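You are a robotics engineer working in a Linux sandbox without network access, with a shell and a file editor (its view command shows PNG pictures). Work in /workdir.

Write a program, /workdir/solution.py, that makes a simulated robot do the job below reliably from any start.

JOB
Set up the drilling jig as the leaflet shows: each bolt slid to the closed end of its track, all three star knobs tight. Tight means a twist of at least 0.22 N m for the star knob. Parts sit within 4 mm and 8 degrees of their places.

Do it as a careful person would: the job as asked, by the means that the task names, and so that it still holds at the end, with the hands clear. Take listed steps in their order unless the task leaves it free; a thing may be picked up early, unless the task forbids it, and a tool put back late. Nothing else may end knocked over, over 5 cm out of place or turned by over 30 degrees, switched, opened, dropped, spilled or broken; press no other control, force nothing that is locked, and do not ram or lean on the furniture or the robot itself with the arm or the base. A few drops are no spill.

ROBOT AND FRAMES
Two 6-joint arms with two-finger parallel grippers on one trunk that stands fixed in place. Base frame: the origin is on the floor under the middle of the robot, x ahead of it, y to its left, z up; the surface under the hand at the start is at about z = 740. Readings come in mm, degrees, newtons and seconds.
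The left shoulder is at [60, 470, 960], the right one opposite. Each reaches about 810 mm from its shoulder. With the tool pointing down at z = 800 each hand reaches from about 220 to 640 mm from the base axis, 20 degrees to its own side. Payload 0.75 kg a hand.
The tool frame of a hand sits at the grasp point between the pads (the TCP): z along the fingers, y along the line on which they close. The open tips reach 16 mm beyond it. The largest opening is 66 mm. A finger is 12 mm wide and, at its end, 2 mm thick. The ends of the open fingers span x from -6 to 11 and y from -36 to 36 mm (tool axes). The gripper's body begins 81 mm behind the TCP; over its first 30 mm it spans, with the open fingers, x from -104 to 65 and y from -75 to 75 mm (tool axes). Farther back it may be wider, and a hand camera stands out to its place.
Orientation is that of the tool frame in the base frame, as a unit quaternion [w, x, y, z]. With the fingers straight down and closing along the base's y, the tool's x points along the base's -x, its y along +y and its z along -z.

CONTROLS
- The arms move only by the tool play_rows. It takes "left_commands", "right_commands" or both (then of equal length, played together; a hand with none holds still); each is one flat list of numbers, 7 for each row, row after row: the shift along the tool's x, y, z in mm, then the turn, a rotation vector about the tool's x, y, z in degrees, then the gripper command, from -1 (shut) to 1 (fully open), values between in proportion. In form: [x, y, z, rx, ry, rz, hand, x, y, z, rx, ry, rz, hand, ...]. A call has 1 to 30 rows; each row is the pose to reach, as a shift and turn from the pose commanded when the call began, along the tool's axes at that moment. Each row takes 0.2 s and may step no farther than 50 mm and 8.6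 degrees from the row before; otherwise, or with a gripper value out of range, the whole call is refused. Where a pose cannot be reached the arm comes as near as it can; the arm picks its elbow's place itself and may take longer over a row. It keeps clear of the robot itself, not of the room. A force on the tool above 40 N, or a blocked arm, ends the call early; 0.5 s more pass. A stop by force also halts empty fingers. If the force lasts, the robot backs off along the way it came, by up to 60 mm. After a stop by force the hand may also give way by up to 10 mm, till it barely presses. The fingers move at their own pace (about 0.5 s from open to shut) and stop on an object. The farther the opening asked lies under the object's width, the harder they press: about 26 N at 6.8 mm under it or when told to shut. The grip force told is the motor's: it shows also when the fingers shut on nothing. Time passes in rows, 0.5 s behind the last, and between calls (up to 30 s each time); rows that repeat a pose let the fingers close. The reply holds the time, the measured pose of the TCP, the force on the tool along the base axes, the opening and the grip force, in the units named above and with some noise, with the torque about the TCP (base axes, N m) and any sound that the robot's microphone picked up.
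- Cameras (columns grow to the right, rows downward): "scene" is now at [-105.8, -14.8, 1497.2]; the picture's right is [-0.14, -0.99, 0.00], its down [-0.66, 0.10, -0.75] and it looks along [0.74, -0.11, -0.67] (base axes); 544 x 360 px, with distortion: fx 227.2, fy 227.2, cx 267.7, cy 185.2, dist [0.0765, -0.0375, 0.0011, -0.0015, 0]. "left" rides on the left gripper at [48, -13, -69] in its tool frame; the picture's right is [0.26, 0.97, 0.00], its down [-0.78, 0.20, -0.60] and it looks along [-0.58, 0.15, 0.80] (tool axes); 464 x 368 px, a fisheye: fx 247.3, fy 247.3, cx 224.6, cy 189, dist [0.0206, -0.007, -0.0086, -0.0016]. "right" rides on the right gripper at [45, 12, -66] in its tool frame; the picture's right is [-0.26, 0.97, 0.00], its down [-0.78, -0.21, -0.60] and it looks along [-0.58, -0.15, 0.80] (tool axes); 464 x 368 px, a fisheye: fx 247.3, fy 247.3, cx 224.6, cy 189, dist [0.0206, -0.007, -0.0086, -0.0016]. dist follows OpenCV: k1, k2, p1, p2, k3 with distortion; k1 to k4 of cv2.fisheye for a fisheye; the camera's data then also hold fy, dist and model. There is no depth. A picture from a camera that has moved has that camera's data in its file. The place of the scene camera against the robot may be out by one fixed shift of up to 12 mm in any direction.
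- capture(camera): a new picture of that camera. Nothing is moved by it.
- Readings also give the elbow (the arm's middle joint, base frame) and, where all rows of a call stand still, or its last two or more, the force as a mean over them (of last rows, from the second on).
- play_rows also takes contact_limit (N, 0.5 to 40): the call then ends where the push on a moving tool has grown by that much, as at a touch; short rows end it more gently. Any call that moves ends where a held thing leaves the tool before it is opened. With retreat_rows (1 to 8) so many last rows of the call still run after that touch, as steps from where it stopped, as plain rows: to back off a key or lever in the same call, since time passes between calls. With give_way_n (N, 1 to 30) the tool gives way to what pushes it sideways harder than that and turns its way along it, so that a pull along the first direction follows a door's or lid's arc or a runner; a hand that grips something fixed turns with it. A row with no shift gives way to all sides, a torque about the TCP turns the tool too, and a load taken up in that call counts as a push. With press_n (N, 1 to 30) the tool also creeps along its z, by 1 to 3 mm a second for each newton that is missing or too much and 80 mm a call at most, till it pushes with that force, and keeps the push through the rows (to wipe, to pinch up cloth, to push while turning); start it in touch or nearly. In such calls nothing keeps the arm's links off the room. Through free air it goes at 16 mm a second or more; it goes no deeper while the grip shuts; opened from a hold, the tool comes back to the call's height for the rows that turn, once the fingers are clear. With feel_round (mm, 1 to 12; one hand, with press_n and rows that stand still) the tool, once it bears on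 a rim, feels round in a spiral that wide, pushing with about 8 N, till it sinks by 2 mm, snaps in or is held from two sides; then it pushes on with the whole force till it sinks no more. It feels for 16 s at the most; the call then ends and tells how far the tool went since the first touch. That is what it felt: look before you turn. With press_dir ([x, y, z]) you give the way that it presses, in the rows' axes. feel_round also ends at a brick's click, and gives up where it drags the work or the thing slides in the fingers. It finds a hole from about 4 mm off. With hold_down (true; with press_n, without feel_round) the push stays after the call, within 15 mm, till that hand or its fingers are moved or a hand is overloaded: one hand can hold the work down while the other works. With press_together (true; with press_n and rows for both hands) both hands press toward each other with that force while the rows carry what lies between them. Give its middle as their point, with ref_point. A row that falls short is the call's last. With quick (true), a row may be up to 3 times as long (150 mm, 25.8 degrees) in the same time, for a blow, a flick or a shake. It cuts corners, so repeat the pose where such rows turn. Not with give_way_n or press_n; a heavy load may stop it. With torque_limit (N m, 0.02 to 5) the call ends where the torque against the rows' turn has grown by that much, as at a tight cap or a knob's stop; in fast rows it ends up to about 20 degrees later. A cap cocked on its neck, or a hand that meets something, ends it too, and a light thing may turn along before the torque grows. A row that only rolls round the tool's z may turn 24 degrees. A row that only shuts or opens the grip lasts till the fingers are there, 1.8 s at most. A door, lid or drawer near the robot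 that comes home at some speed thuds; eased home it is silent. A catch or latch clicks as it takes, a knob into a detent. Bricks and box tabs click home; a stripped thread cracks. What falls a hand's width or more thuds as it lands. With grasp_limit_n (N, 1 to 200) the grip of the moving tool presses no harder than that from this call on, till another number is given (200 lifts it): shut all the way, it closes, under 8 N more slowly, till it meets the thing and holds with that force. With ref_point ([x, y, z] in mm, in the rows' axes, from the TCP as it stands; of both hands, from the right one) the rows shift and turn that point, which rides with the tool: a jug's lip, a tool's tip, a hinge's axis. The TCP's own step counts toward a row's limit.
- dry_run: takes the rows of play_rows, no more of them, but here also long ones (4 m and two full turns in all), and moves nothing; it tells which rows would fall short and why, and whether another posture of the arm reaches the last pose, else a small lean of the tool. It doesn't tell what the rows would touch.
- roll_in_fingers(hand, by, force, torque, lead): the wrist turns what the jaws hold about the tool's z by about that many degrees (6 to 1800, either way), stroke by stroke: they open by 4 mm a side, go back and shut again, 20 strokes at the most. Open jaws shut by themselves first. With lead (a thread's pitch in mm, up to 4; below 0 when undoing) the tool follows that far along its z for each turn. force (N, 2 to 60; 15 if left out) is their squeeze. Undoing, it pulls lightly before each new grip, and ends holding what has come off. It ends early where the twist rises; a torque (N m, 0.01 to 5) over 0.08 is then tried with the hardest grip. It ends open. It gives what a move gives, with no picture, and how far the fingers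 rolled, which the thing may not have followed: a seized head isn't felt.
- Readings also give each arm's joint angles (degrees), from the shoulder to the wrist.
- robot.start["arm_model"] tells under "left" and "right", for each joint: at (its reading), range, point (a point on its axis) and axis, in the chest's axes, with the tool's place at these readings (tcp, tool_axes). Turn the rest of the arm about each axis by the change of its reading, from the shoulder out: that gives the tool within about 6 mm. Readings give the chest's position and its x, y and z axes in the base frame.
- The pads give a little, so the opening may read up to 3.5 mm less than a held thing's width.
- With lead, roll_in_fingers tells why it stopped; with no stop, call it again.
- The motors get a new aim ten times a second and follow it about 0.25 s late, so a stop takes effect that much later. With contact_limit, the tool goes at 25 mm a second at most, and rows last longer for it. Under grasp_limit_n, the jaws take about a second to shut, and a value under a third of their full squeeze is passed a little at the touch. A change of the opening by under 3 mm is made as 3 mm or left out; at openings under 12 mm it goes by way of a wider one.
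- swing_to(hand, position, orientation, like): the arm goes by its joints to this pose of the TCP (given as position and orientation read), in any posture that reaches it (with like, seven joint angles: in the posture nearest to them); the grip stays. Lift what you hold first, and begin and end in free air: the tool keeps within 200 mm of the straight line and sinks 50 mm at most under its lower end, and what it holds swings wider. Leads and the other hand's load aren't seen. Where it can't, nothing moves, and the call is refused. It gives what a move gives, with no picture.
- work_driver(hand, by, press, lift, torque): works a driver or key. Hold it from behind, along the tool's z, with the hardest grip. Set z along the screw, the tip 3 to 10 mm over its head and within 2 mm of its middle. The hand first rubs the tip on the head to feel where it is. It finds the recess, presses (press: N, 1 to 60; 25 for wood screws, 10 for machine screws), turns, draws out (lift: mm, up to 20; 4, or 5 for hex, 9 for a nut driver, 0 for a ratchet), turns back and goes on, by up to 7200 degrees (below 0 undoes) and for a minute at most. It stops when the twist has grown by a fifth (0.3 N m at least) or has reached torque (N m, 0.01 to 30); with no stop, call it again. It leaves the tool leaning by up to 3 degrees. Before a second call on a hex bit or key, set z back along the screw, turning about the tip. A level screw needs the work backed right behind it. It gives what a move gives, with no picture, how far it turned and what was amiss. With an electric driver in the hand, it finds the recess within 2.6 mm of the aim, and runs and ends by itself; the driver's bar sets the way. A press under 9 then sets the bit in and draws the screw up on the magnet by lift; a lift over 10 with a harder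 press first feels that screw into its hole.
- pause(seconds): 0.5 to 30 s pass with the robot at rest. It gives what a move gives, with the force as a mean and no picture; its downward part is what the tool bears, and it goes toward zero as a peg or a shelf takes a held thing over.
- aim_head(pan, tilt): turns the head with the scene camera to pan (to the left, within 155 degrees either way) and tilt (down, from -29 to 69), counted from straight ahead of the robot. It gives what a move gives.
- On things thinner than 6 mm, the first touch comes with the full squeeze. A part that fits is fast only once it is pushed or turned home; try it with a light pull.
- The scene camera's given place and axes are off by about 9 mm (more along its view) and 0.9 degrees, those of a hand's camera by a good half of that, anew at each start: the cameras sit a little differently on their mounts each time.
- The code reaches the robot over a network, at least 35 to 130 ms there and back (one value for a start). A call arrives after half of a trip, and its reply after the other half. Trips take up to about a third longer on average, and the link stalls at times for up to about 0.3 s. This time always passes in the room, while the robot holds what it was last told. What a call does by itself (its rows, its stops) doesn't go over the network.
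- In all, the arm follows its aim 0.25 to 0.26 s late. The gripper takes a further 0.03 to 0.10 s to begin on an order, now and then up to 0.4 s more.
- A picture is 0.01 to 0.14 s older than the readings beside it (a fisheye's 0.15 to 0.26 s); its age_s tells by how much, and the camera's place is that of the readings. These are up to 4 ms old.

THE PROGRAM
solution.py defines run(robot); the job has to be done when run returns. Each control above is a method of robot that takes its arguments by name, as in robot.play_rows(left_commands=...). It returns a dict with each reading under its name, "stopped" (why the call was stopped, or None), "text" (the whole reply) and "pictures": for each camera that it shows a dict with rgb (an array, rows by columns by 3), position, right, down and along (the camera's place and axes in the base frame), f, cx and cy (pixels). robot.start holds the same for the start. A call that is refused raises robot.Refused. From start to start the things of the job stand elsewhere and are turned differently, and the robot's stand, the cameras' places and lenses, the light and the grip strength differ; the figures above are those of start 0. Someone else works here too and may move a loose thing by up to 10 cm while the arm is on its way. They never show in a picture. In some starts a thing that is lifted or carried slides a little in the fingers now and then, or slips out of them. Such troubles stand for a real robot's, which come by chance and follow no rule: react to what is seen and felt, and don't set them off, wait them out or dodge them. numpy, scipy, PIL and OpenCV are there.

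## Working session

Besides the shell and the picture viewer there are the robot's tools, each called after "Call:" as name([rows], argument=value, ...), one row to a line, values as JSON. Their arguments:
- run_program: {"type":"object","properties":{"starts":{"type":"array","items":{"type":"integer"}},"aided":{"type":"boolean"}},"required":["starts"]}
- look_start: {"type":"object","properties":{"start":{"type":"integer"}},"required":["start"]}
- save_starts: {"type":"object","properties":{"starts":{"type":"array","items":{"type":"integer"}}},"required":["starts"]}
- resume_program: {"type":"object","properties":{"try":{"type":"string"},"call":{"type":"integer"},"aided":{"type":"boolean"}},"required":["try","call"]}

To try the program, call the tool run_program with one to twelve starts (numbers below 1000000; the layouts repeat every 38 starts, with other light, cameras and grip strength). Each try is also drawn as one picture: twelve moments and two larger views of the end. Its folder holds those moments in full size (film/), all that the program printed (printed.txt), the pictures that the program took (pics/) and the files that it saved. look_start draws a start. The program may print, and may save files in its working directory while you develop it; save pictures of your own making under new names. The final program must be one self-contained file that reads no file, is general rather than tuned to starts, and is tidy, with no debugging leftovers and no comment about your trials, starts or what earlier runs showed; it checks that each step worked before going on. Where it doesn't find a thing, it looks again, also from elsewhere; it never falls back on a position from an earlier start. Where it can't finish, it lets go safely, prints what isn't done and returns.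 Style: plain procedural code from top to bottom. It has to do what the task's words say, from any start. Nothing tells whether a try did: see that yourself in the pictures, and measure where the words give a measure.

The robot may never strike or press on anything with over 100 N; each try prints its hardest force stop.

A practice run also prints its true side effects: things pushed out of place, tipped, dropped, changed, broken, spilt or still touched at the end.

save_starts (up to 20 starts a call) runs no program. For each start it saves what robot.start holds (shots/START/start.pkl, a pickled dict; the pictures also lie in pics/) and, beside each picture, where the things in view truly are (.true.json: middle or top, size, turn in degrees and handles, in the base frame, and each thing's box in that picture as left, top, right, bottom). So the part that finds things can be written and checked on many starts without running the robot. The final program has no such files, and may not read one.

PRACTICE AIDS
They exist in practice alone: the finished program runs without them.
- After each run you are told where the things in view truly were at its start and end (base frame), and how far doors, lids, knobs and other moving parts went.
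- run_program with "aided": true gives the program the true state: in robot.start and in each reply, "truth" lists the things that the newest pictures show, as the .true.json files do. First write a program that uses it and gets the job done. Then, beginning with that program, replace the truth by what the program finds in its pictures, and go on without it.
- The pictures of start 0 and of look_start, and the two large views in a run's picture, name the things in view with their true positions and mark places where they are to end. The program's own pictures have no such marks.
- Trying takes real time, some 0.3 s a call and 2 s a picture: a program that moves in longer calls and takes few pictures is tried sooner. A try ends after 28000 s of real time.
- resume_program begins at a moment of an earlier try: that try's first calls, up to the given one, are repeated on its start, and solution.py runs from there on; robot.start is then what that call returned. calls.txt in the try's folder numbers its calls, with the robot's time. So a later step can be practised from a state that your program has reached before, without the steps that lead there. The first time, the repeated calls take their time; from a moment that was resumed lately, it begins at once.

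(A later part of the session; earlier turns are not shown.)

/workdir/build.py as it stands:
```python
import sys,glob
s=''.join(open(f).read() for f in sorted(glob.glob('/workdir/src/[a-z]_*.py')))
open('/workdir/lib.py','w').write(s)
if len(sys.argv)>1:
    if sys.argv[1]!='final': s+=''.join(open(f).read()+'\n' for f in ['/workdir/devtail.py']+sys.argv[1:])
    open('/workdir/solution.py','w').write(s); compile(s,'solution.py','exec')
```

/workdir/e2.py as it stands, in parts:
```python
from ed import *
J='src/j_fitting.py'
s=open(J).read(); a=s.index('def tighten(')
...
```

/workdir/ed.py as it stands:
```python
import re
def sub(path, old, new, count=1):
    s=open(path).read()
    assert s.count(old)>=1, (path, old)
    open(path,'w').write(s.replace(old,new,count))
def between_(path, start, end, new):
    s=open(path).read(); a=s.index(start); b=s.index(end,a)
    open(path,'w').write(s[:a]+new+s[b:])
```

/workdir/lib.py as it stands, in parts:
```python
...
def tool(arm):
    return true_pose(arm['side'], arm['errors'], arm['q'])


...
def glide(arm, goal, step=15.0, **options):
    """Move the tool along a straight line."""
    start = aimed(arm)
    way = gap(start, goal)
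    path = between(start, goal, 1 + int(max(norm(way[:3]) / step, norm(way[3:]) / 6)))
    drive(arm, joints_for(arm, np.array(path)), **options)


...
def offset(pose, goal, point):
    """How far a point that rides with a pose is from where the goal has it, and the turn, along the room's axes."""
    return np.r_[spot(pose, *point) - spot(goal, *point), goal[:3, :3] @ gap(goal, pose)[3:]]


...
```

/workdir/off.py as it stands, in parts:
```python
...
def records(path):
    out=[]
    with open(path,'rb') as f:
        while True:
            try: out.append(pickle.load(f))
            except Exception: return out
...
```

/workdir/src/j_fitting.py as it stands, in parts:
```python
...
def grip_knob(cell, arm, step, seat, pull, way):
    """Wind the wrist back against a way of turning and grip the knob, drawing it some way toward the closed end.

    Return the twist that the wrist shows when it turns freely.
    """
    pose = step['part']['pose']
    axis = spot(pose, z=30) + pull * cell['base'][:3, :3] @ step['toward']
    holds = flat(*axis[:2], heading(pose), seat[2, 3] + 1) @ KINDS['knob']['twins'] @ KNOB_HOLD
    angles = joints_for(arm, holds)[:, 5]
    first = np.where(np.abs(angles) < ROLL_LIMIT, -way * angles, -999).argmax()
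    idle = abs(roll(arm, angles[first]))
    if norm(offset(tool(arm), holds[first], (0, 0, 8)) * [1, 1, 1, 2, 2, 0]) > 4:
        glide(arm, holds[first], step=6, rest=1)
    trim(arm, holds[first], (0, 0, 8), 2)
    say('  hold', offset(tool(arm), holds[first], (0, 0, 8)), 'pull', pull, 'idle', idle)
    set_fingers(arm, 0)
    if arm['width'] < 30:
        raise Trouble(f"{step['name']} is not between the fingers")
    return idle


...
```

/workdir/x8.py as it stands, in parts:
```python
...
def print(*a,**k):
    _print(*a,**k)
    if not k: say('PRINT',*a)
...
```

Call:
resume_program(try="037_start17", call=384, aided=true)

```text
start 17: the program ran to its end; ended at 707 s after 34 calls; force stops 0; side effects: none; picture: runs/038_start17/film.png
truly, at the start (base frame, mm): jig base middle [476.0, 51.0, 753.0], turned -177.0 degrees; backing insert middle [438.0, -402.0, 750.0], turned -40.0 degrees; jig fence middle [474.0, -182.0, 765.0], turned 163.0 degrees; fence stop middle [441.0, -296.0, 760.0], turned 90.0 degrees; track bolt middle [440.0, 273.0, 769.0], turned -90.0 degrees; track bolt middle [515.0, 273.0, 769.0], turned -90.0 degrees; track bolt middle [590.0, 273.0, 769.0], turned -90.0 degrees; star knob middle [440.0, 348.0, 767.0], turned 90.0 degrees; star knob middle [515.0, 348.0, 767.0], turned 90.0 degrees; star knob middle [600.0, 379.0, 767.0], turned -158.0 degrees; knob board middle [515.0, 310.0, 744.0], turned -90.0 degrees; fence board middle [500.0, -270.0, 761.0], turned -90.0 degrees
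truly, at the end (base frame, mm): jig base middle [421.0, 80.0, 753.0], turned 142.0 degrees; backing insert middle [431.0, 126.0, 761.0], turned -128.0 degrees; jig fence middle [390.0, 42.0, 781.0], turned 142.0 degrees; fence stop middle [441.0, -296.0, 760.0], turned 90.0 degrees; track bolt middle [458.0, -35.0, 778.0], turned -38.0 degrees; track bolt middle [299.0, 88.0, 776.0], turned -38.0 degrees; track bolt middle [590.0, 273.0, 769.0], turned -90.0 degrees; star knob middle [440.0, 348.0, 767.0], turned 90.0 degrees; star knob middle [515.0, 348.0, 767.0], turned 90.0 degrees; star knob middle [600.0, 379.0, 767.0], turned -158.0 degrees; knob board middle [515.0, 310.0, 744.0], turned -90.0 degrees; fence board middle [500.0, -270.0, 761.0], turned -90.0 degrees
```

```bash
cd /workdir; cut -c1-230 runs/038_start17/notes.txt
```

```text
[386 671s]  base [ 0.9 -0.1 -0.8  0.7  0.3 -0.1] 0.54 [3.3 6.5]
[386 671s]  laid [ 0.1 -4.4 -0.3  0.  -0.   3.7] 0.74 10.85
[386 671s]  base [ 3.1  4.1  0.4  0.1  0.3 -3.7] 0.76 [8.  7.4]
[386 671s]  laid [ 0.  -4.9 -0.1  0.1 -0.   3.7] 0.74 11.45
[388 676s]  base [-0.2  0.3  0.4 -0.4  0.4  0. ] 0.76 [8.4 6.7]
[388 676s]  laid [-0.3 -5.4  0.1  0.1 -0.   3.8] 0.66 12.1
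[388 676s]  base [-0.   0.2  0.4 -0.6  0.3 -0.1] 0.77 [8.4 6.8]
[388 676s]  laid [-0.5 -5.6  0.1  0.1 -0.   3.8] 0.66 12.29
[399 687s]  draw [6.3 7.2 1.4 0.2 0.3 3.7] -5.27
[402 691s]  drawn [ 0.9  0.4  3.3 -0.2  0.4  0.2] -3.76
[418 707s]  base [ 0.1  0.9  1.1 -1.  -0.2 -0. ] 0.7 [7.7 6.6]
[418 707s]  laid [-0.1  1.1  0.4  0.1 -0.  -0.1] 0.71 -0.95
[418 707s]  base [ 0.  -0.8  0.5 -0.7  0.1  0. ] 0.76 [7.8 7.2]
[418 707s]  laid [-0.1  1.3  0.3  0.1 -0.  -0.1] 0.72 -1.14
[418 707s]    true insert [ 20 -42  21] 90 1; fence [ 1 49 41] 0 1; bolt [-100   68   38] -180 2; bolt [101  69  36] -180 1;
[418 707s] END
```

Call:
resume_program(try="037_start17", call=420, aided=true)

```text
start 17: the program crashed; ended at 1106 s after 201 calls; force stops 0; side effects: none; picture: runs/039_start17/film.png
truly, at the start (base frame, mm): jig base middle [476.0, 51.0, 753.0], turned -177.0 degrees; backing insert middle [438.0, -402.0, 750.0], turned -40.0 degrees; jig fence middle [474.0, -182.0, 765.0], turned 163.0 degrees; fence stop middle [441.0, -296.0, 760.0], turned 90.0 degrees; track bolt middle [440.0, 273.0, 769.0], turned -90.0 degrees; track bolt middle [515.0, 273.0, 769.0], turned -90.0 degrees; track bolt middle [590.0, 273.0, 769.0], turned -90.0 degrees; star knob middle [440.0, 348.0, 767.0], turned 90.0 degrees; star knob middle [515.0, 348.0, 767.0], turned 90.0 degrees; star knob middle [600.0, 379.0, 767.0], turned -158.0 degrees; knob board middle [515.0, 310.0, 744.0], turned -90.0 degrees; fence board middle [500.0, -270.0, 761.0], turned -90.0 degrees
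truly, at the end (base frame, mm): jig base middle [397.0, 73.0, 753.0], turned 133.0 degrees; backing insert middle [414.0, 116.0, 761.0], turned -137.0 degrees; jig fence middle [362.0, 40.0, 781.0], turned 133.0 degrees; fence stop middle [441.0, -296.0, 760.0], turned 90.0 degrees; track bolt middle [590.0, 273.0, 769.0], turned -90.0 degrees; star knob middle [440.0, 348.0, 767.0], turned 90.0 degrees; star knob middle [415.0, -47.0, 803.0], turned -98.0 degrees; star knob middle [600.0, 379.0, 767.0], turned -158.0 degrees; fence board middle [500.0, -270.0, 761.0], turned -90.0 degrees; knob board middle [515.0, 310.0, 744.0], turned -90.0 degrees; leaflet middle [833.0, -10.0, 873.0], turned -89.0 degrees
Traceback (most recent call last):
  File "solution.py", line 2472, in run
    inspect(cell,s[3]); start_knob(cell,fetch(cell,s[4]),s[4]); rel_truth(cell); tighten(cell,s[4]); rel_truth(cell); say('END')
                                                                                 ~~~~~~~^^^^^^^^^^^
  File "solution.py", line 2190, in tighten
    arm, to_go = screw_down(cell, step)
                 ~~~~~~~~~~^^^^^^^^^^^^
  File "solution.py", line 2175, in screw_down
    twist = roll(arm, ROLL_LIMIT - 25, 21 if height > 2 else 13, torque_limit=0.18) - np.median(idle)
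            ~~~~^^^^^^^^^^^^^^^^^^^^^^^^^^^^^^^^^^^^^^^^^^^^^^^^^^^^^^^^^^^^^^^^^^^
  File "solution.py", line 813, in roll
    drive(arm, np.linspace(arm['aim'], np.r_[arm['aim'][:5], angle], 2 + int(abs(angle - arm['aim'][5]) / 110))[1:],
    ~~~~~^^^^^^^^^^^^^^^^^^^^^^^^^^^^^^^^^^^^^^^^^^^^^^^^^^^^^^^^^^^^^^^^^^^^^^^^^^^^^^^^^^^^^^^^^^^^^^^^^^^^^^^^^^^
  File "solution.py", line 698, in drive
    raise Trouble(f"the {side} arm was stopped ({reply['stopped']})")
<run_path>.Trouble: the right arm was stopped (stopped in row 3 (right hand): the held thing left the tool; the commanded pose is now the measured one)
```

```bash
cd /workdir; grep -v " base \[\|   fence\|sink\|hold\|twist" runs/039_start17/notes.txt | cut -c1-230 
```

```text
[422 741s]  laid [ 0.2 -5.  -0.4  0.  -0.1  4.1] 0.76 12.22
[422 741s]  laid [ 0.2 -5.5 -0.1  0.  -0.   4.2] 0.76 12.84
[422 741s] take knob left cost 7.22 grip 0 lean 0.48 to (array([342., -30., 740.]), 0)
[424 749s]  loose knob True [522.  343.6 766.3] moved [-0.1 -0.7 -0.6 -0.2  0.6  0.2] m 0.81 tilt 0.21
[431 758s]  took True w 35.8
[433 763s]  load knob w 35.8 moved [ 0.1  0.1 -6.9  0.  -1.8 -0.1] m 0.69
[436 769s] take knob right cost 3.2 grip 0 lean 0.0 to None
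[439 780s]  loose knob True [345.3 -28.2 758.6] moved [3.6 1.6 0.1 0.  0.  0.3] m 0.67 tilt 0.03
[446 789s]  took True w 35.8
[446 789s] checkpoint 446 cpu 4
[448 794s]  load knob w 35.8 moved [ 0.5  0.2 -0.1 -0.1 -1.3  0.4] m 0.76
[452 798s]  load knob w 35.8 moved [-0.   0.   0.  -0.1 -0.1 -0.1] m 0.73
[452 798s]  hover 0 0 0 [-0.1 -1.2  0.1  0.   0.4  0.1]
[456 801s]  load knob w 35.8 moved [-0.  -0.   0.  -0.  -0.2  0.2] m 0.68
[456 801s]  leads [-7.7] [-0.7  0.7  6.3  0.2 -0.2  0.2]
[457 802s]  pressing [ 0.5  0.3  6.4 -0.1  0.1  0.1] -3.27 -95.24
[461 810s]  knob [  1.1  -0.7   5.1   0.6   0.9 -19.6] 0.69 [  0.4 -12.9]
[461 810s]    true insert [ 20 -43  21] 90 1; fence [ 0 42 42] 4 1; knob [-100   55   68] 164 1;
[463 811s]  knob [ 1.3 -0.7  5.   0.8  0.3 40. ] 0.69 [  0.6 -12.9]
[469 822s]   stroke 140.16 0.05 34.2 to go 12.8
[472 826s]  knob [ 0.8  1.3  3.7  1.3 -0.  66.2] 0.68 [ 0.2 -9.8]
[478 839s]   stroke 140.54 0.09 35.8 to go 9.74
[481 842s]  knob [ 0.9 -0.5  3.7  0.8  0.8  6.5] 0.7 [  0.5 -12.6]
[487 854s]   stroke 140.34 0.06 35.8 to go 12.51
[490 858s]  knob [0.9 0.1 2.8 0.9 0.7 8.2] 0.7 [  0.4 -12. ]
[496 868s]   stroke 140.2 0.04 35.8 to go 11.98
[499 872s]  knob [0.9 0.3 2.  0.5 0.8 8.7] 0.69 [  0.3 -11.9]
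[505 888s]   stroke 140.11 0.06 35.8 to go 11.86
[508 892s]  knob [ 1.  -0.5  0.7  0.7  0.8  8.2] 0.75 [  0.5 -12.7]
[513 905s]   stroke 140.19 0.07 35.8 to go 12.65
[516 908s]  knob [ 1.  -0.7 -0.3  0.8  0.5 14.7] 0.69 [  0.6 -12.7]
[522 921s]   <play_rows> stopped in row 14 (right hand): the torque grew by the amount asked 
[522 921s]   stroke 0.74 -0.46 35.8 to go 12.69
[527 925s]  knob [ 1.  -0.6 -0.3  0.8  0.3 25.3] 0.72 [  0.5 -12.7]
[527 925s]  tight 12.69
[531 937s]  laid [-0.2 -5.5  0.2  0.1 -0.1  3.8] 0.58 12.15
[531 937s]  laid [-0.2 -5.5  0.2  0.1 -0.1  3.8] 0.58 12.14
[533 941s]  knob [ 0.  -0.8 -1.9 -0.  -0.2 25.3] 0.81 [ -1.  -12.7]
[537 954s]  knob [ 0.9 -1.1 -1.3  0.6  0.1 25.2] 0.79 [  0.5 -12.8]
[545 967s]  knob [ 0.8 -0.7 -0.7  0.9  0.1 47.6] 0.7 [  0.3 -12.5]
[553 980s]  knob [ 0.4 -0.5  0.3  0.8  0.8 14.9] 0.71 [ -0.1 -12.3]
[561 992s]  knob [  0.7  -0.5   1.    0.6   0.8 -16.3] 0.74 [  0.2 -12.4]
[572 1021s]  laid [-0.2 -5.6  0.2  0.1 -0.1  3.8] 0.57 12.2
[572 1021s]  laid [-0.3 -5.6  0.2  0.1 -0.1  3.8] 0.57 12.21
[574 1025s]  laid [-0.2 -5.6  0.1  0.1 -0.   3.8] 0.68 12.36
[574 1025s]  laid [-0.3 -5.7  0.1  0.1 -0.1  3.8] 0.68 12.36
[583 1035s]  draw [6.3 5.8 1.5 0.4 0.3 4. ] -4.2
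[586 1038s]  drawn [ 0.4  1.1  2.   0.1  0.  -0.1] -4.2
[591 1045s]  laid [ 0.2  0.7  0.2  0.1 -0.  -0.2] 0.57 -0.47
[591 1045s]  laid [ 0.5  1.1  0.2  0.1 -0.1 -0.2] 0.61 -0.84
[593 1048s]  knob [-1.6  0.6  1.6 -0.9  0.  10.5] 0.81 [-0.5  2.3]
[597 1060s]  knob [-0.9 -0.2  1.4 -0.8  0.  10.7] 0.73 [1.  1.7]
[603 1076s]   stroke 140.39 0.07 35.8 to go -1.71
[606 1080s]  knob [-0.9 -0.7  0.2  0.4  0.6 16.3] 0.68 [0.  0.5]
[612 1094s]   stroke 140.69 0.01 35.8 to go -0.5
[615 1098s]  knob [-0.4 -0.8 -0.7  0.5  0.6 16.5] 0.65 [0.1 0.2]
[621 1106s]   <play_rows> stopped in row 3 (right hand): the held thing left the tool 
```

```bash
cd /workdir && tail -12 runs/039_start17/notes.txt | cut -c1-200; python - <<'EOF'
from off import *
for n,name,k,r in records('runs/039_start17/log.pkl'):
    if n>=616: print(n,name,len(k.get('right_commands',[]))//7,r.get('right_width'),r.get('right_grasp_force'),r.get('right_position'),r.get('right_joint angles',[0])[-1],r.get('right_ft_torque'),r.get('stopped'))
EOF
grep -c "left the tool" runs/037*/notes.txt runs/036*/notes.txt runs/035*/notes.txt | grep -v ":0"
```

```text
[601 1066s]   hold [-0.  -1.1  0.1  0.2  0.6  0. ] pull 0.7 idle 0.08
[603 1076s]   stroke 140.39 0.07 35.8 to go -1.71
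[606 1080s]  base [-2.1 -0.1  1.5 -0.6  0.5 -1.1] 0.72 [8.2 7.3]
[606 1080s]    fence [ 0.9  1.7 -0.2  0.1  0.   0.2] 0.73
[606 1080s]  knob [-0.9 -0.7  0.2  0.4  0.6 16.3] 0.68 [0.  0.5]
[610 1085s]   hold [-0.3  0.6 -4.2  0.3  0.7 -0.1] pull 0.7 idle 0.1
[612 1094s]   stroke 140.69 0.01 35.8 to go -0.5
[615 1098s]  base [-1.7 -0.8  1.3 -0.5  0.6 -0.6] 0.67 [7.9 6.3]
[615 1098s]    fence [ 0.6  1.7 -0.2  0.1 -0.   0.4] 0.71
[615 1098s]  knob [-0.4 -0.8 -0.7  0.5  0.6 16.5] 0.65 [0.1 0.2]
[619 1103s]   hold [-0.1  0.9 13.1 -0.  -0.2  0.1] pull 0.7 idle 0.09
[621 1106s]   <play_rows> stopped in row 3 (right hand): the held thing left the tool 
616 play_rows 5 55.7 0.0 [416.0, -49.9, 818.4] -159.0 [-0.06, 0.09, -0.09] None
617 play_rows 2 55.7 0.1 [420.4, -46.0, 836.7] -159.4 [0.1, -0.06, -0.14] None
618 play_rows 1 55.7 0.0 [418.1, -49.1, 837.0] -159.6 [0.11, -0.03, -0.12] None
619 play_rows 1 55.7 0.0 [417.1, -49.7, 838.0] -159.6 [-0.15, -0.02, -0.05] None
620 play_rows 1 35.8 23.2 [416.5, -49.8, 838.4] -159.6 [0.01, -0.13, -0.09] None
621 play_rows 24 0.0 17.5 [414.9, -46.1, 841.0] -131.8 [-0.11, 0.03, -0.08] stopped in row 3 (right hand): the held thing left the tool; the commanded pose is now the measured one
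runs/037_start17/notes.txt:4
runs/037_start23/notes.txt:4
runs/037_start24/notes.txt:2
runs/035_start15/notes.txt:2grep: runs/036*/notes.txt: No such file or directory
```

```bash
cd /workdir && cat runs/037*/notes.txt | grep "  hold" | python -c "
import sys,re,numpy as np
z=np.array([[float(x) for x in re.findall(r'-?[\d.]+',l.split('hold')[1])][:6] for l in sys.stdin])
print(len(z),np.percentile(z[:,2],[0,1,5,25,50,75,95,99,100]))"; grep -B4 "<play.*left the tool" runs/037*/notes.txt | cut -c1-200 | grep -v "base \[\|  fence"
```

```text
270 [-6.4   -4.962 -3.155 -1.1    0.2    1.5    3.6    5.9    6.9  ]
runs/037_start17/notes.txt-[65 141s] STEP the insert
runs/037_start17/notes.txt-[65 141s] take insert right cost 4.08 grip 4 lean 6.47 to (array([392.,  10., 766.]), 0)
runs/037_start17/notes.txt-[68 150s]  loose insert True [ 439.8 -403.   749.6] moved [ 0.9  0.2  2.2  5.  -4.2 -1.9] m 0.53 tilt 8.64
runs/037_start17/notes.txt-[72 157s]  took True w 49.0
runs/037_start17/notes.txt:[73 162s]   <play_rows> stopped in row 21 (right hand): the held thing left the tool 
--
runs/037_start17/notes.txt-[707 1218s] STEP the stop
runs/037_start17/notes.txt-[707 1218s] take stop right cost 5.16 grip 65 lean 2.68 to (array([ 338.9, -101.6,  751.1]), 44)
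runs/037_start17/notes.txt-[710 1228s]  loose stop True [ 443.2 -296.6  760.8] moved [ 0.3  1.2 -1.  -0.9 -0.4  0.2] m 0.84 tilt 43.23
runs/037_start17/notes.txt-[717 1236s]  took True w 35.3
runs/037_start17/notes.txt:[718 1241s]   <play_rows> stopped in row 19 (right hand): the held thing left the tool 
--
runs/037_start23/notes.txt-[186 337s]    true insert [ 20 -43  19] -180 1; bolt [-99  68  39] -1 1;
runs/037_start23/notes.txt-[186 337s] place cost 7.76 staying 13.04
runs/037_start23/notes.txt-[186 337s] drag [403.5 -71.  740. ] -150.83 -> [436. -51. 740.] 159.17
runs/037_start23/notes.txt:[196 360s]   <play_rows> stopped in row 4 (right hand): the held thing left the tool 
--
runs/037_start23/notes.txt-[200 366s] place cost 17.04 staying 45.22
runs/037_start23/notes.txt-[200 366s] drag [435.3 -39.8 740. ] 168.11 -> [406.  -39.8 740. ] 108.11
runs/037_start23/notes.txt:[213 397s]   <play_rows> stopped in row 4 (left hand): the held thing left the tool 
--
runs/037_start24/notes.txt-[319 476s]  hover 0 0 0 [-0.4 -6.4 30.7  6.3 -4.7 -1.3]
runs/037_start24/notes.txt-[321 479s]   LATE [-0.   1.1 -4.  -0.   1.8  0.3] [ 0.2  2.8 -5.  -0.2  2.7  0.5] 4
runs/037_start24/notes.txt-[322 480s]   LATE [-0.2  1.6 -5.6  0.1  1.9  0.5] [ 0.2  3.7 -5.  -0.2  4.   0.8] 1
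runs/037_start24/notes.txt:[323 482s]   <play_rows> stopped in row 1 (right hand): the held thing left the tool 
```

```bash
cd /workdir && python - <<'EOF'
from ed import *
J='src/j_fitting.py'
sub(J,'''    if norm(offset(tool(arm), holds[first], (0, 0, 8)) * [1, 1, 1, 2, 2, 0]) > 4:
        glide(arm, holds[first], step=6, rest=1)
''','''    for limit in (4, 7, 8):
        if norm(offset(tool(arm), holds[first], (0, 0, 8)) * [1, 1, 1, 2, 2, 0]) > limit:
            glide(arm, holds[first], step=6, rest=1)
''')
EOF
python build.py x8.py; rm -rf src_040; cp -r src src_040; df -h /workdir | tail -1
```

```text
/dev/vda        252G  9.2G   72G  12% /
```

Call:
run_program(starts=[28,29,30,31,32,33,34,35,36,37,55,61], aided=true)

```text
start 28: the program ran to its end; ended at 1439 s after 955 calls; force stops 1, the hardest at 40 N; side effects: none; picture: runs/040_start28/film.png
truly, at the start (base frame, mm): jig base middle [407.0, 160.0, 753.0], turned -2.0 degrees; backing insert middle [361.0, -206.0, 754.0], turned -6.0 degrees; jig fence middle [450.0, -119.0, 765.0], turned 180.0 degrees; fence stop middle [425.0, -296.0, 756.0], turned -33.0 degrees; track bolt middle [356.0, 393.0, 769.0], turned 43.0 degrees; track bolt middle [465.0, 373.0, 769.0], turned -90.0 degrees; track bolt middle [540.0, 373.0, 769.0], turned -90.0 degrees; star knob middle [375.0, 450.0, 767.0], turned -35.0 degrees; star knob middle [465.0, 448.0, 767.0], turned 90.0 degrees; star knob middle [539.0, 464.0, 767.0], turned 152.0 degrees; knob board middle [465.0, 410.0, 744.0], turned -90.0 degrees; fence board middle [450.0, -170.0, 761.0], turned -90.0 degrees
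truly, at the end (base frame, mm): jig base middle [368.0, 142.0, 753.0], turned 3.0 degrees; backing insert middle [390.0, 101.0, 761.0], turned 3.0 degrees; jig fence middle [365.0, 190.0, 782.0], turned 2.0 degrees; fence stop middle [327.0, 156.0, 792.0], turned 2.0 degrees; star knob middle [464.0, 215.0, 802.0], turned 86.0 degrees; star knob middle [326.0, 163.0, 834.0], turned 84.0 degrees; star knob middle [264.0, 205.0, 801.0], turned 146.0 degrees; knob board middle [465.0, 410.0, 744.0], turned -90.0 degrees; fence board middle [450.0, -170.0, 761.0], turned -90.0 degrees
Trouble: the right arm was stopped (stopped in row 3 (right hand): the force on the tool passed its limit at 40 N (the readings are from after the stop); the commanded pose is now the measured one)
Trouble: the right arm was stopped (stopped in row 1 (right hand): the held thing left the tool; the commanded pose is now the measured one)
The jig is set up.

start 29: the program ran to its end; ended at 1445 s after 880 calls; force stops 0; side effects: none; picture: runs/040_start29/film.png
truly, at the start (base frame, mm): jig base middle [495.0, 34.0, 753.0], turned -165.0 degrees; backing insert middle [534.0, -414.0, 745.0], turned 124.0 degrees; jig fence middle [500.0, -219.0, 765.0], turned -180.0 degrees; fence stop middle [512.0, -326.0, 760.0], turned -90.0 degrees; track bolt middle [370.0, 262.0, 745.0], turned -33.0 degrees; track bolt middle [515.0, 273.0, 769.0], turned -90.0 degrees; track bolt middle [590.0, 273.0, 769.0], turned -90.0 degrees; star knob middle [409.0, 365.0, 767.0], turned -180.0 degrees; star knob middle [492.0, 339.0, 767.0], turned -27.0 degrees; star knob middle [635.0, 386.0, 758.0], turned 17.0 degrees; knob board middle [515.0, 310.0, 744.0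], turned -90.0 degrees; fence board middle [500.0, -270.0, 761.0], turned -90.0 degrees
truly, at the end (base frame, mm): jig base middle [414.0, 55.0, 753.0], turned -120.0 degrees; backing insert middle [368.0, 59.0, 760.0], turned -30.0 degrees; jig fence middle [456.0, 31.0, 782.0], turned -121.0 degrees; fence stop middle [449.0, 82.0, 792.0], turned -122.0 degrees; star knob middle [523.0, 106.0, 802.0], turned -36.0 degrees; star knob middle [421.0, -66.0, 802.0], turned -37.0 degrees; star knob middle [455.0, 78.0, 834.0], turned 141.0 degrees; knob board middle [515.0, 310.0, 744.0], turned -90.0 degrees; fence board middle [500.0, -270.0, 761.0], turned -90.0 degrees
The jig is set up.

start 30: the program ran to its end; ended at 1340 s after 777 calls; force stops 0; side effects: none; picture: runs/040_start30/film.png
truly, at the start (base frame, mm): jig base middle [536.0, -48.0, 753.0], turned 93.0 degrees; backing insert middle [442.0, -359.0, 754.0], turned -55.0 degrees; jig fence middle [550.0, -269.0, 765.0], turned 180.0 degrees; fence stop middle [471.0, -417.0, 756.0], turned -18.0 degrees; track bolt middle [507.0, 237.0, 769.0], turned 47.0 degrees; track bolt middle [546.0, 236.0, 769.0], turned -94.0 degrees; track bolt middle [640.0, 223.0, 769.0], turned -90.0 degrees; star knob middle [462.0, 320.0, 767.0], turned 178.0 degrees; star knob middle [565.0, 298.0, 767.0], turned 90.0 degrees; star knob middle [625.0, 314.0, 767.0], turned -105.0 degrees; fence board middle [550.0, -320.0, 761.0], turned -90.0 degrees
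truly, at the end (base frame, mm): jig base middle [420.0, -12.0, 753.0], turned 89.0 degrees; backing insert middle [462.0, 7.0, 760.0], turned 179.0 degrees; jig fence middle [373.0, -10.0, 782.0], turned 88.0 degrees; fence stop middle [403.0, -51.0, 792.0], turned 89.0 degrees; track bolt middle [397.0, -51.0, 811.0], turned 172.0 degrees; star knob middle [350.0, -110.0, 802.0], turned 176.0 degrees; star knob middle [355.0, 90.0, 802.0], turned -50.0 degrees; star knob middle [397.0, -51.0, 834.0], turned -68.0 degrees; fence board middle [550.0, -320.0, 761.0], turned -90.0 degrees; knob board middle [565.0, 260.0, 744.0], turned -90.0 degrees
The jig is set up.

start 31: the program ran to its end; ended at 1245 s after 761 calls; force stops 0; side effects: none; picture: runs/040_start31/film.png
truly, at the start (base frame, mm): jig base middle [487.0, 42.0, 753.0], turned -92.0 degrees; backing insert middle [368.0, -310.0, 754.0], turned 68.0 degrees; jig fence middle [522.0, -219.0, 765.0], turned 171.0 degrees; fence stop middle [574.0, -417.0, 763.0], turned -2.0 degrees; track bolt middle [371.0, 280.0, 748.0], turned 99.0 degrees; track bolt middle [478.0, 287.0, 769.0], turned -171.0 degrees; track bolt middle [565.0, 261.0, 769.0], turned 87.0 degrees; star knob middle [355.0, 235.0, 758.0], turned -176.0 degrees; star knob middle [466.0, 362.0, 767.0], turned -91.0 degrees; star knob middle [590.0, 346.0, 767.0], turned 95.0 degrees; knob board middle [518.0, 302.0, 744.0], turned -85.0 degrees; fence board middle [514.0, -269.0, 761.0], turned -99.0 degrees
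truly, at the end (base frame, mm): jig base middle [417.0, 26.0, 753.0], turned -95.0 degrees; backing insert middle [373.0, 10.0, 760.0], turned 85.0 degrees; jig fence middle [465.0, 22.0, 782.0], turned -96.0 degrees; fence stop middle [437.0, 64.0, 792.0], turned -95.0 degrees; star knob middle [443.0, 63.0, 834.0], turned -44.0 degrees; star knob middle [494.0, 119.0, 802.0], turned 53.0 degrees; star knob middle [475.0, -80.0, 802.0], turned -161.0 degrees; knob board middle [518.0, 302.0, 744.0], turned -85.0 degrees; fence board middle [515.0, -269.0, 761.0], turned -99.0 degrees
The jig is set up.

start 32: the program ran to its end; ended at 1220 s after 775 calls; force stops 0; side effects: none; picture: runs/040_start32/film.png
truly, at the start (base frame, mm): jig base middle [480.0, 77.0, 753.0], turned 57.0 degrees; backing insert middle [348.0, -283.0, 754.0], turned -87.0 degrees; jig fence middle [500.0, -169.0, 765.0], turned -180.0 degrees; fence stop middle [545.0, -357.0, 758.0], turned -6.0 degrees; track bolt middle [459.0, 316.0, 769.0], turned 33.0 degrees; track bolt middle [524.0, 322.0, 769.0], turned -89.0 degrees; track bolt middle [583.0, 324.0, 769.0], turned -22.0 degrees; star knob middle [431.0, 440.0, 758.0], turned 173.0 degrees; star knob middle [510.0, 412.0, 767.0], turned 171.0 degrees; star knob middle [597.0, 399.0, 767.0], turned 91.0 degrees; fence board middle [500.0, -220.0, 761.0], turned -90.0 degrees; knob board middle [523.0, 359.0, 744.0], turned -89.0 degrees
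truly, at the end (base frame, mm): jig base middle [387.0, 63.0, 753.0], turned 90.0 degrees; backing insert middle [429.0, 83.0, 760.0], turned -90.0 degrees; jig fence middle [341.0, 64.0, 782.0], turned 90.0 degrees; fence stop middle [373.0, 24.0, 792.0], turned 90.0 degrees; star knob middle [366.0, 25.0, 834.0], turned 111.0 degrees; star knob middle [320.0, -37.0, 802.0], turned 114.0 degrees; star knob middle [320.0, 163.0, 802.0], turned -101.0 degrees; knob board middle [523.0, 359.0, 744.0], turned -89.0 degrees; fence board middle [500.0, -220.0, 761.0], turned -90.0 degrees
The jig is set up.

start 33: the program ran to its end; ended at 1386 s after 887 calls; force stops 0; side effects: none; picture: runs/040_start33/film.png
truly, at the start (base frame, mm): jig base middle [568.0, 31.0, 753.0], turned -120.0 degrees; backing insert middle [451.0, -345.0, 754.0], turned -138.0 degrees; jig fence middle [550.0, -219.0, 765.0], turned 180.0 degrees; fence stop middle [448.0, -440.0, 751.0], turned 156.0 degrees; track bolt middle [423.0, 264.0, 745.0], turned 7.0 degrees; track bolt middle [588.0, 264.0, 769.0], turned 35.0 degrees; track bolt middle [639.0, 273.0, 769.0], turned -91.0 degrees; star knob middle [498.0, 314.0, 767.0], turned 115.0 degrees; star knob middle [565.0, 349.0, 767.0], turned 89.0 degrees; star knob middle [631.0, 393.0, 758.0], turned -54.0 degrees; knob board middle [565.0, 311.0, 744.0], turned -91.0 degrees; fence board middle [550.0, -270.0, 761.0], turned -90.0 degrees
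truly, at the end (base frame, mm): jig base middle [423.0, 52.0, 753.0], turned -114.0 degrees; backing insert middle [377.0, 51.0, 760.0], turned 156.0 degrees; jig fence middle [467.0, 33.0, 782.0], turned -114.0 degrees; fence stop middle [454.0, 82.0, 792.0], turned -114.0 degrees; star knob middle [526.0, 116.0, 802.0], turned 31.0 degrees; star knob middle [444.0, -67.0, 802.0], turned 95.0 degrees; star knob middle [460.0, 78.0, 834.0], turned 146.0 degrees; knob board middle [565.0, 311.0, 744.0], turned -91.0 degrees; fence board middle [550.0, -270.0, 761.0], turned -90.0 degrees
The jig is set up.

start 34: the program ran to its end; ended at 1157 s after 735 calls; force stops 0; side effects: none; picture: runs/040_start34/film.png
truly, at the start (base frame, mm): jig base middle [555.0, 80.0, 753.0], turned -90.0 degrees; backing insert middle [405.0, -287.0, 754.0], turned 143.0 degrees; jig fence middle [500.0, -169.0, 765.0], turned 180.0 degrees; fence stop middle [487.0, -336.0, 756.0], turned 91.0 degrees; track bolt middle [440.0, 292.0, 769.0], turned -102.0 degrees; track bolt middle [522.0, 321.0, 769.0], turned -89.0 degrees; track bolt middle [597.0, 323.0, 769.0], turned -89.0 degrees; star knob middle [392.0, 432.0, 758.0], turned 123.0 degrees; star knob middle [471.0, 421.0, 767.0], turned -24.0 degrees; star knob middle [595.0, 398.0, 767.0], turned 91.0 degrees; fence board middle [500.0, -220.0, 761.0], turned -90.0 degrees; knob board middle [521.0, 358.0, 744.0], turned -89.0 degrees
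truly, at the end (base frame, mm): jig base middle [394.0, 81.0, 753.0], turned -121.0 degrees; backing insert middle [348.0, 85.0, 760.0], turned 149.0 degrees; jig fence middle [436.0, 56.0, 782.0], turned -121.0 degrees; fence stop middle [428.0, 107.0, 792.0], turned -123.0 degrees; star knob middle [401.0, -40.0, 802.0], turned 82.0 degrees; star knob middle [434.0, 103.0, 834.0], turned -159.0 degrees; star knob middle [504.0, 132.0, 802.0], turned -97.0 degrees; knob board middle [521.0, 358.0, 744.0], turned -89.0 degrees; fence board middle [500.0, -220.0, 761.0], turned -90.0 degrees
The jig is set up.

start 35: the program ran to its end; ended at 1557 s after 998 calls; force stops 0; side effects: none; picture: runs/040_start35/film.png
truly, at the start (base frame, mm): jig base middle [567.0, 80.0, 753.0], turned 3.0 degrees; backing insert middle [420.0, -324.0, 754.0], turned 108.0 degrees; jig fence middle [543.0, -219.0, 765.0], turned 180.0 degrees; fence stop middle [591.0, -386.0, 755.0], turned -143.0 degrees; track bolt middle [423.0, 270.0, 748.0], turned 90.0 degrees; track bolt middle [565.0, 273.0, 769.0], turned -90.0 degrees; track bolt middle [640.0, 273.0, 769.0], turned -90.0 degrees; star knob middle [397.0, 374.0, 758.0], turned 147.0 degrees; star knob middle [538.0, 360.0, 767.0], turned -50.0 degrees; star knob middle [749.0, 358.0, 758.0], turned 145.0 degrees; knob board middle [565.0, 310.0, 744.0], turned -90.0 degrees; fence board middle [543.0, -269.0, 761.0], turned -90.0 degrees
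truly, at the end (base frame, mm): jig base middle [431.0, 75.0, 753.0], turned 56.0 degrees; backing insert middle [476.0, 68.0, 762.0], turned -34.0 degrees; jig fence middle [391.0, 101.0, 781.0], turned 55.0 degrees; fence stop middle [395.0, 51.0, 791.0], turned 57.0 degrees; star knob middle [317.0, 30.0, 800.0], turned -100.0 degrees; star knob middle [430.0, 195.0, 803.0], turned 167.0 degrees; star knob middle [388.0, 54.0, 834.0], turned -105.0 degrees; knob board middle [567.0, 309.0, 744.0], turned -90.0 degrees; fence board middle [545.0, -269.0, 761.0], turned -90.0 degrees
Trouble: the right arm was stopped (stopped in row 6 (right hand): the held thing left the tool; the commanded pose is now the measured one)
Trouble: the right arm was stopped (stopped in row 5 (right hand): the held thing left the tool; the commanded pose is now the measured one)
The jig is set up.

start 36: the program ran to its end; ended at 1281 s after 866 calls; force stops 18, the hardest at 41 N; side effects: jig stop is still touched; jig base is still touched; picture: runs/040_start36/film.png
truly, at the start (base frame, mm): jig base middle [574.0, 45.0, 753.0], turned 90.0 degrees; backing insert middle [380.0, -263.0, 754.0], turned -113.0 degrees; jig fence middle [500.0, -169.0, 765.0], turned -180.0 degrees; fence stop middle [587.0, -360.0, 751.0], turned -29.0 degrees; track bolt middle [415.0, 349.0, 769.0], turned 133.0 degrees; track bolt middle [510.0, 366.0, 769.0], turned -82.0 degrees; track bolt middle [631.0, 432.0, 760.0], turned -176.0 degrees; star knob middle [414.0, 415.0, 767.0], turned 98.0 degrees; star knob middle [480.0, 319.0, 767.0], turned 108.0 degrees; star knob middle [586.0, 423.0, 767.0], turned 95.0 degrees; fence board middle [500.0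, -220.0, 761.0], turned -90.0 degrees; knob board middle [515.0, 378.0, 744.0], turned -85.0 degrees
truly, at the end (base frame, mm): jig base middle [410.0, 35.0, 753.0], turned 76.0 degrees; backing insert middle [455.0, 44.0, 760.0], turned 76.0 degrees; jig fence middle [363.0, 47.0, 782.0], turned 76.0 degrees; fence stop middle [455.0, 3.0, 820.0], turned -2.0 degrees; track bolt middle [378.0, 4.0, 810.0], turned 166.0 degrees; star knob middle [320.0, -45.0, 802.0], turned 98.0 degrees; star knob middle [368.0, 149.0, 802.0], turned 100.0 degrees; star knob middle [586.0, 423.0, 767.0], turned 95.0 degrees; fence board middle [501.0, -234.0, 761.0], turned -88.0 degrees; leaflet middle [836.0, 50.0, 873.0], turned -86.0 degrees; knob board middle [515.0, 378.0, 744.0], turned -85.0 degrees
ssed its limit at 40 N (the readings are from after the stop); the commanded pose is now the measured one)
Trouble: the left arm was stopped (stopped in row 3 (left hand): the force on the tool passed its limit at 40 N (the readings are from after the stop); the commanded pose is now the measured one)
Trouble: the left arm was stopped (stopped in row 4 (left hand): the force on the tool passed its limit at 40 N (the readings are from after the stop); the commanded pose is now the measured one)
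Trouble: the left arm was stopped (stopped in row 4 (left hand): the force on the tool passed its limit at 40 N (the readings are from after the stop); the commanded pose is now the measured one)
Trouble: the left arm was stopped (stopped in row 10 (left hand): the force on the tool passed its limit at 40 N (the readings are from after the stop); the commanded pose is now the measured one)
Trouble: the left arm was stopped (stopped in row 11 (left hand): the force on the tool passed its limit at 40 N (the readings are from after the stop); the commanded pose is now the measured one)
Trouble: the left arm was stopped (stopped in row 11 (left hand): the force on the tool passed its limit at 40 N (the readings are from after the stop); the commanded pose is now the measured one)
Trouble: the left arm was stopped (stopped in row 11 (left hand): the force on the tool passed its limit at 40 N (the readings are from after the stop); the commanded pose is now the measured one)
Trouble: the left arm was stopped (stopped in row 11 (left hand): the force on the tool passed its limit at 40 N (the readings are from after the stop); the commanded pose is now the measured one)
Trouble: the left arm was stopped (stopped in row 11 (left hand): the force on the tool passed its limit at 40 N (the readings are from after the stop); the commanded pose is now the measured one)
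Trouble: the left arm was stopped (stopped in row 4 (left hand): the force on the tool passed its limit at 41 N (the readings are from after the stop); the commanded pose is now the measured one)
Trouble: the left arm was stopped (stopped in row 4 (left hand): the force on the tool passed its limit at 40 N (the readings are from after the stop); the commanded pose is now the measured one)
Trouble: the left arm was stopped (stopped in row 3 (left hand): the force on the tool passed its limit at 40 N (the readings are from after the stop); the commanded pose is now the measured one)
Not done: the stop, the third knob

start 37: the program ran to its end; ended at 1320 s after 813 calls; force stops 0; side effects: none; picture: runs/040_start37/film.png
truly, at the start (base frame, mm): jig base middle [509.0, -36.0, 753.0], turned 171.0 degrees; backing insert middle [398.0, -368.0, 754.0], turned 179.0 degrees; jig fence middle [550.0, -269.0, 765.0], turned 180.0 degrees; fence stop middle [547.0, -422.0, 756.0], turned -2.0 degrees; track bolt middle [419.0, 283.0, 745.0], turned -12.0 degrees; track bolt middle [566.0, 212.0, 769.0], turned -91.0 degrees; track bolt middle [649.0, 196.0, 769.0], turned -129.0 degrees; star knob middle [471.0, 331.0, 758.0], turned -125.0 degrees; star knob middle [559.0, 251.0, 767.0], turned 91.0 degrees; star knob middle [651.0, 309.0, 767.0], turned -126.0 degrees; knob board middle [567.0, 249.0, 744.0], turned -91.0 degrees
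truly, at the end (base frame, mm): jig base middle [410.0, 27.0, 753.0], turned -97.0 degrees; backing insert middle [366.0, 12.0, 760.0], turned 83.0 degrees; jig fence middle [456.0, 21.0, 782.0], turned -97.0 degrees; fence stop middle [428.0, 63.0, 792.0], turned -94.0 degrees; star knob middle [489.0, 117.0, 802.0], turned -163.0 degrees; star knob middle [436.0, 63.0, 834.0], turned -132.0 degrees; star knob middle [463.0, -81.0, 802.0], turned -69.0 degrees; fence board middle [550.0, -320.0, 761.0], turned -90.0 degrees; knob board middle [567.0, 249.0, 744.0], turned -91.0 degrees
The jig is set up.

start 55: the program ran to its end; ended at 2223 s after 1488 calls; force stops 0; side effects: jig bolt0 on the floor; picture: runs/040_start55/film.png
truly, at the start (base frame, mm): jig base middle [476.0, 51.0, 753.0], turned -177.0 degrees; backing insert middle [438.0, -402.0, 750.0], turned -40.0 degrees; jig fence middle [474.0, -182.0, 765.0], turned 163.0 degrees; fence stop middle [441.0, -296.0, 760.0], turned 90.0 degrees; track bolt middle [440.0, 273.0, 769.0], turned -90.0 degrees; track bolt middle [515.0, 273.0, 769.0], turned -90.0 degrees; track bolt middle [590.0, 273.0, 769.0], turned -90.0 degrees; star knob middle [440.0, 348.0, 767.0], turned 90.0 degrees; star knob middle [515.0, 348.0, 767.0], turned 90.0 degrees; star knob middle [600.0, 379.0, 767.0], turned -158.0 degrees; knob board middle [515.0, 310.0, 744.0], turned -90.0 degrees; fence board middle [500.0, -270.0, 761.0], turned -90.0 degrees
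truly, at the end (base frame, mm): jig base middle [386.0, 142.0, 753.0], turned -126.0 degrees; backing insert middle [340.0, 150.0, 760.0], turned -126.0 degrees; jig fence middle [425.0, 115.0, 782.0], turned -126.0 degrees; fence stop middle [441.0, -296.0, 760.0], turned 90.0 degrees; track bolt middle [323.0, -140.0, 5.0], turned -34.0 degrees; star knob middle [499.0, 184.0, 802.0], turned -135.0 degrees; star knob middle [382.0, 22.0, 802.0], turned 14.0 degrees; star knob middle [634.0, 395.0, 767.0], turned -174.0 degrees; knob board middle [534.0, 350.0, 744.0], turned -105.0 degrees; fence board middle [500.0, -270.0, 761.0], turned -90.0 degrees
Trouble: the base is not where it was
Trouble: no bolt can be brought to its place
Trouble: the bolt could not be taken
Trouble: the bolt could not be taken
Trouble: the bolt could not be taken
Trouble: the bolt could not be taken
Trouble: the bolt could not be taken
Trouble: the bolt could not be taken
Trouble: the bolt could not be taken
Trouble: the bolt could not be taken
Trouble: the bolt could not be taken
Trouble: the bolt could not be taken
Trouble: the bolt could not be taken
Trouble: the bolt could not be taken
Trouble: the bolt could not be taken
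Trouble: the bolt could not be taken
Not done: the third bolt, the stop, the third knob

start 61: the program ran to its end; ended at 1378 s after 851 calls; force stops 0; side effects: none; picture: runs/040_start61/film.png
truly, at the start (base frame, mm): jig base middle [522.0, -35.0, 753.0], turned -175.0 degrees; backing insert middle [422.0, -405.0, 754.0], turned 51.0 degrees; jig fence middle [550.0, -269.0, 765.0], turned 180.0 degrees; fence stop middle [508.0, -450.0, 758.0], turned 29.0 degrees; track bolt middle [490.0, 223.0, 769.0], turned -90.0 degrees; track bolt middle [565.0, 223.0, 769.0], turned -90.0 degrees; track bolt middle [640.0, 223.0, 769.0], turned -90.0 degrees; star knob middle [488.0, 278.0, 767.0], turned 57.0 degrees; star knob middle [565.0, 298.0, 767.0], turned 90.0 degrees; star knob middle [640.0, 298.0, 767.0], turned 90.0 degrees; knob board middle [565.0, 260.0, 744.0], turned -90.0 degrees
truly, at the end (base frame, mm): jig base middle [409.0, 35.0, 753.0], turned -102.0 degrees; backing insert middle [364.0, 25.0, 760.0], turned -12.0 degrees; jig fence middle [455.0, 24.0, 782.0], turned -103.0 degrees; fence stop middle [433.0, 70.0, 792.0], turned -101.0 degrees; star knob middle [497.0, 118.0, 802.0], turned -137.0 degrees; star knob middle [453.0, -77.0, 802.0], turned 99.0 degrees; star knob middle [439.0, 69.0, 834.0], turned -14.0 degrees; fence board middle [550.0, -320.0, 761.0], turned -90.0 degrees; knob board middle [565.0, 260.0, 744.0], turned -90.0 degrees
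Trouble: the right arm was stopped (stopped in row 24 (right hand): the held thing left the tool; the commanded pose is now the measured one)
Trouble: the left arm was stopped (stopped in row 30 (left hand): the held thing left the tool; the commanded pose is now the measured one)
The jig is set up.
```

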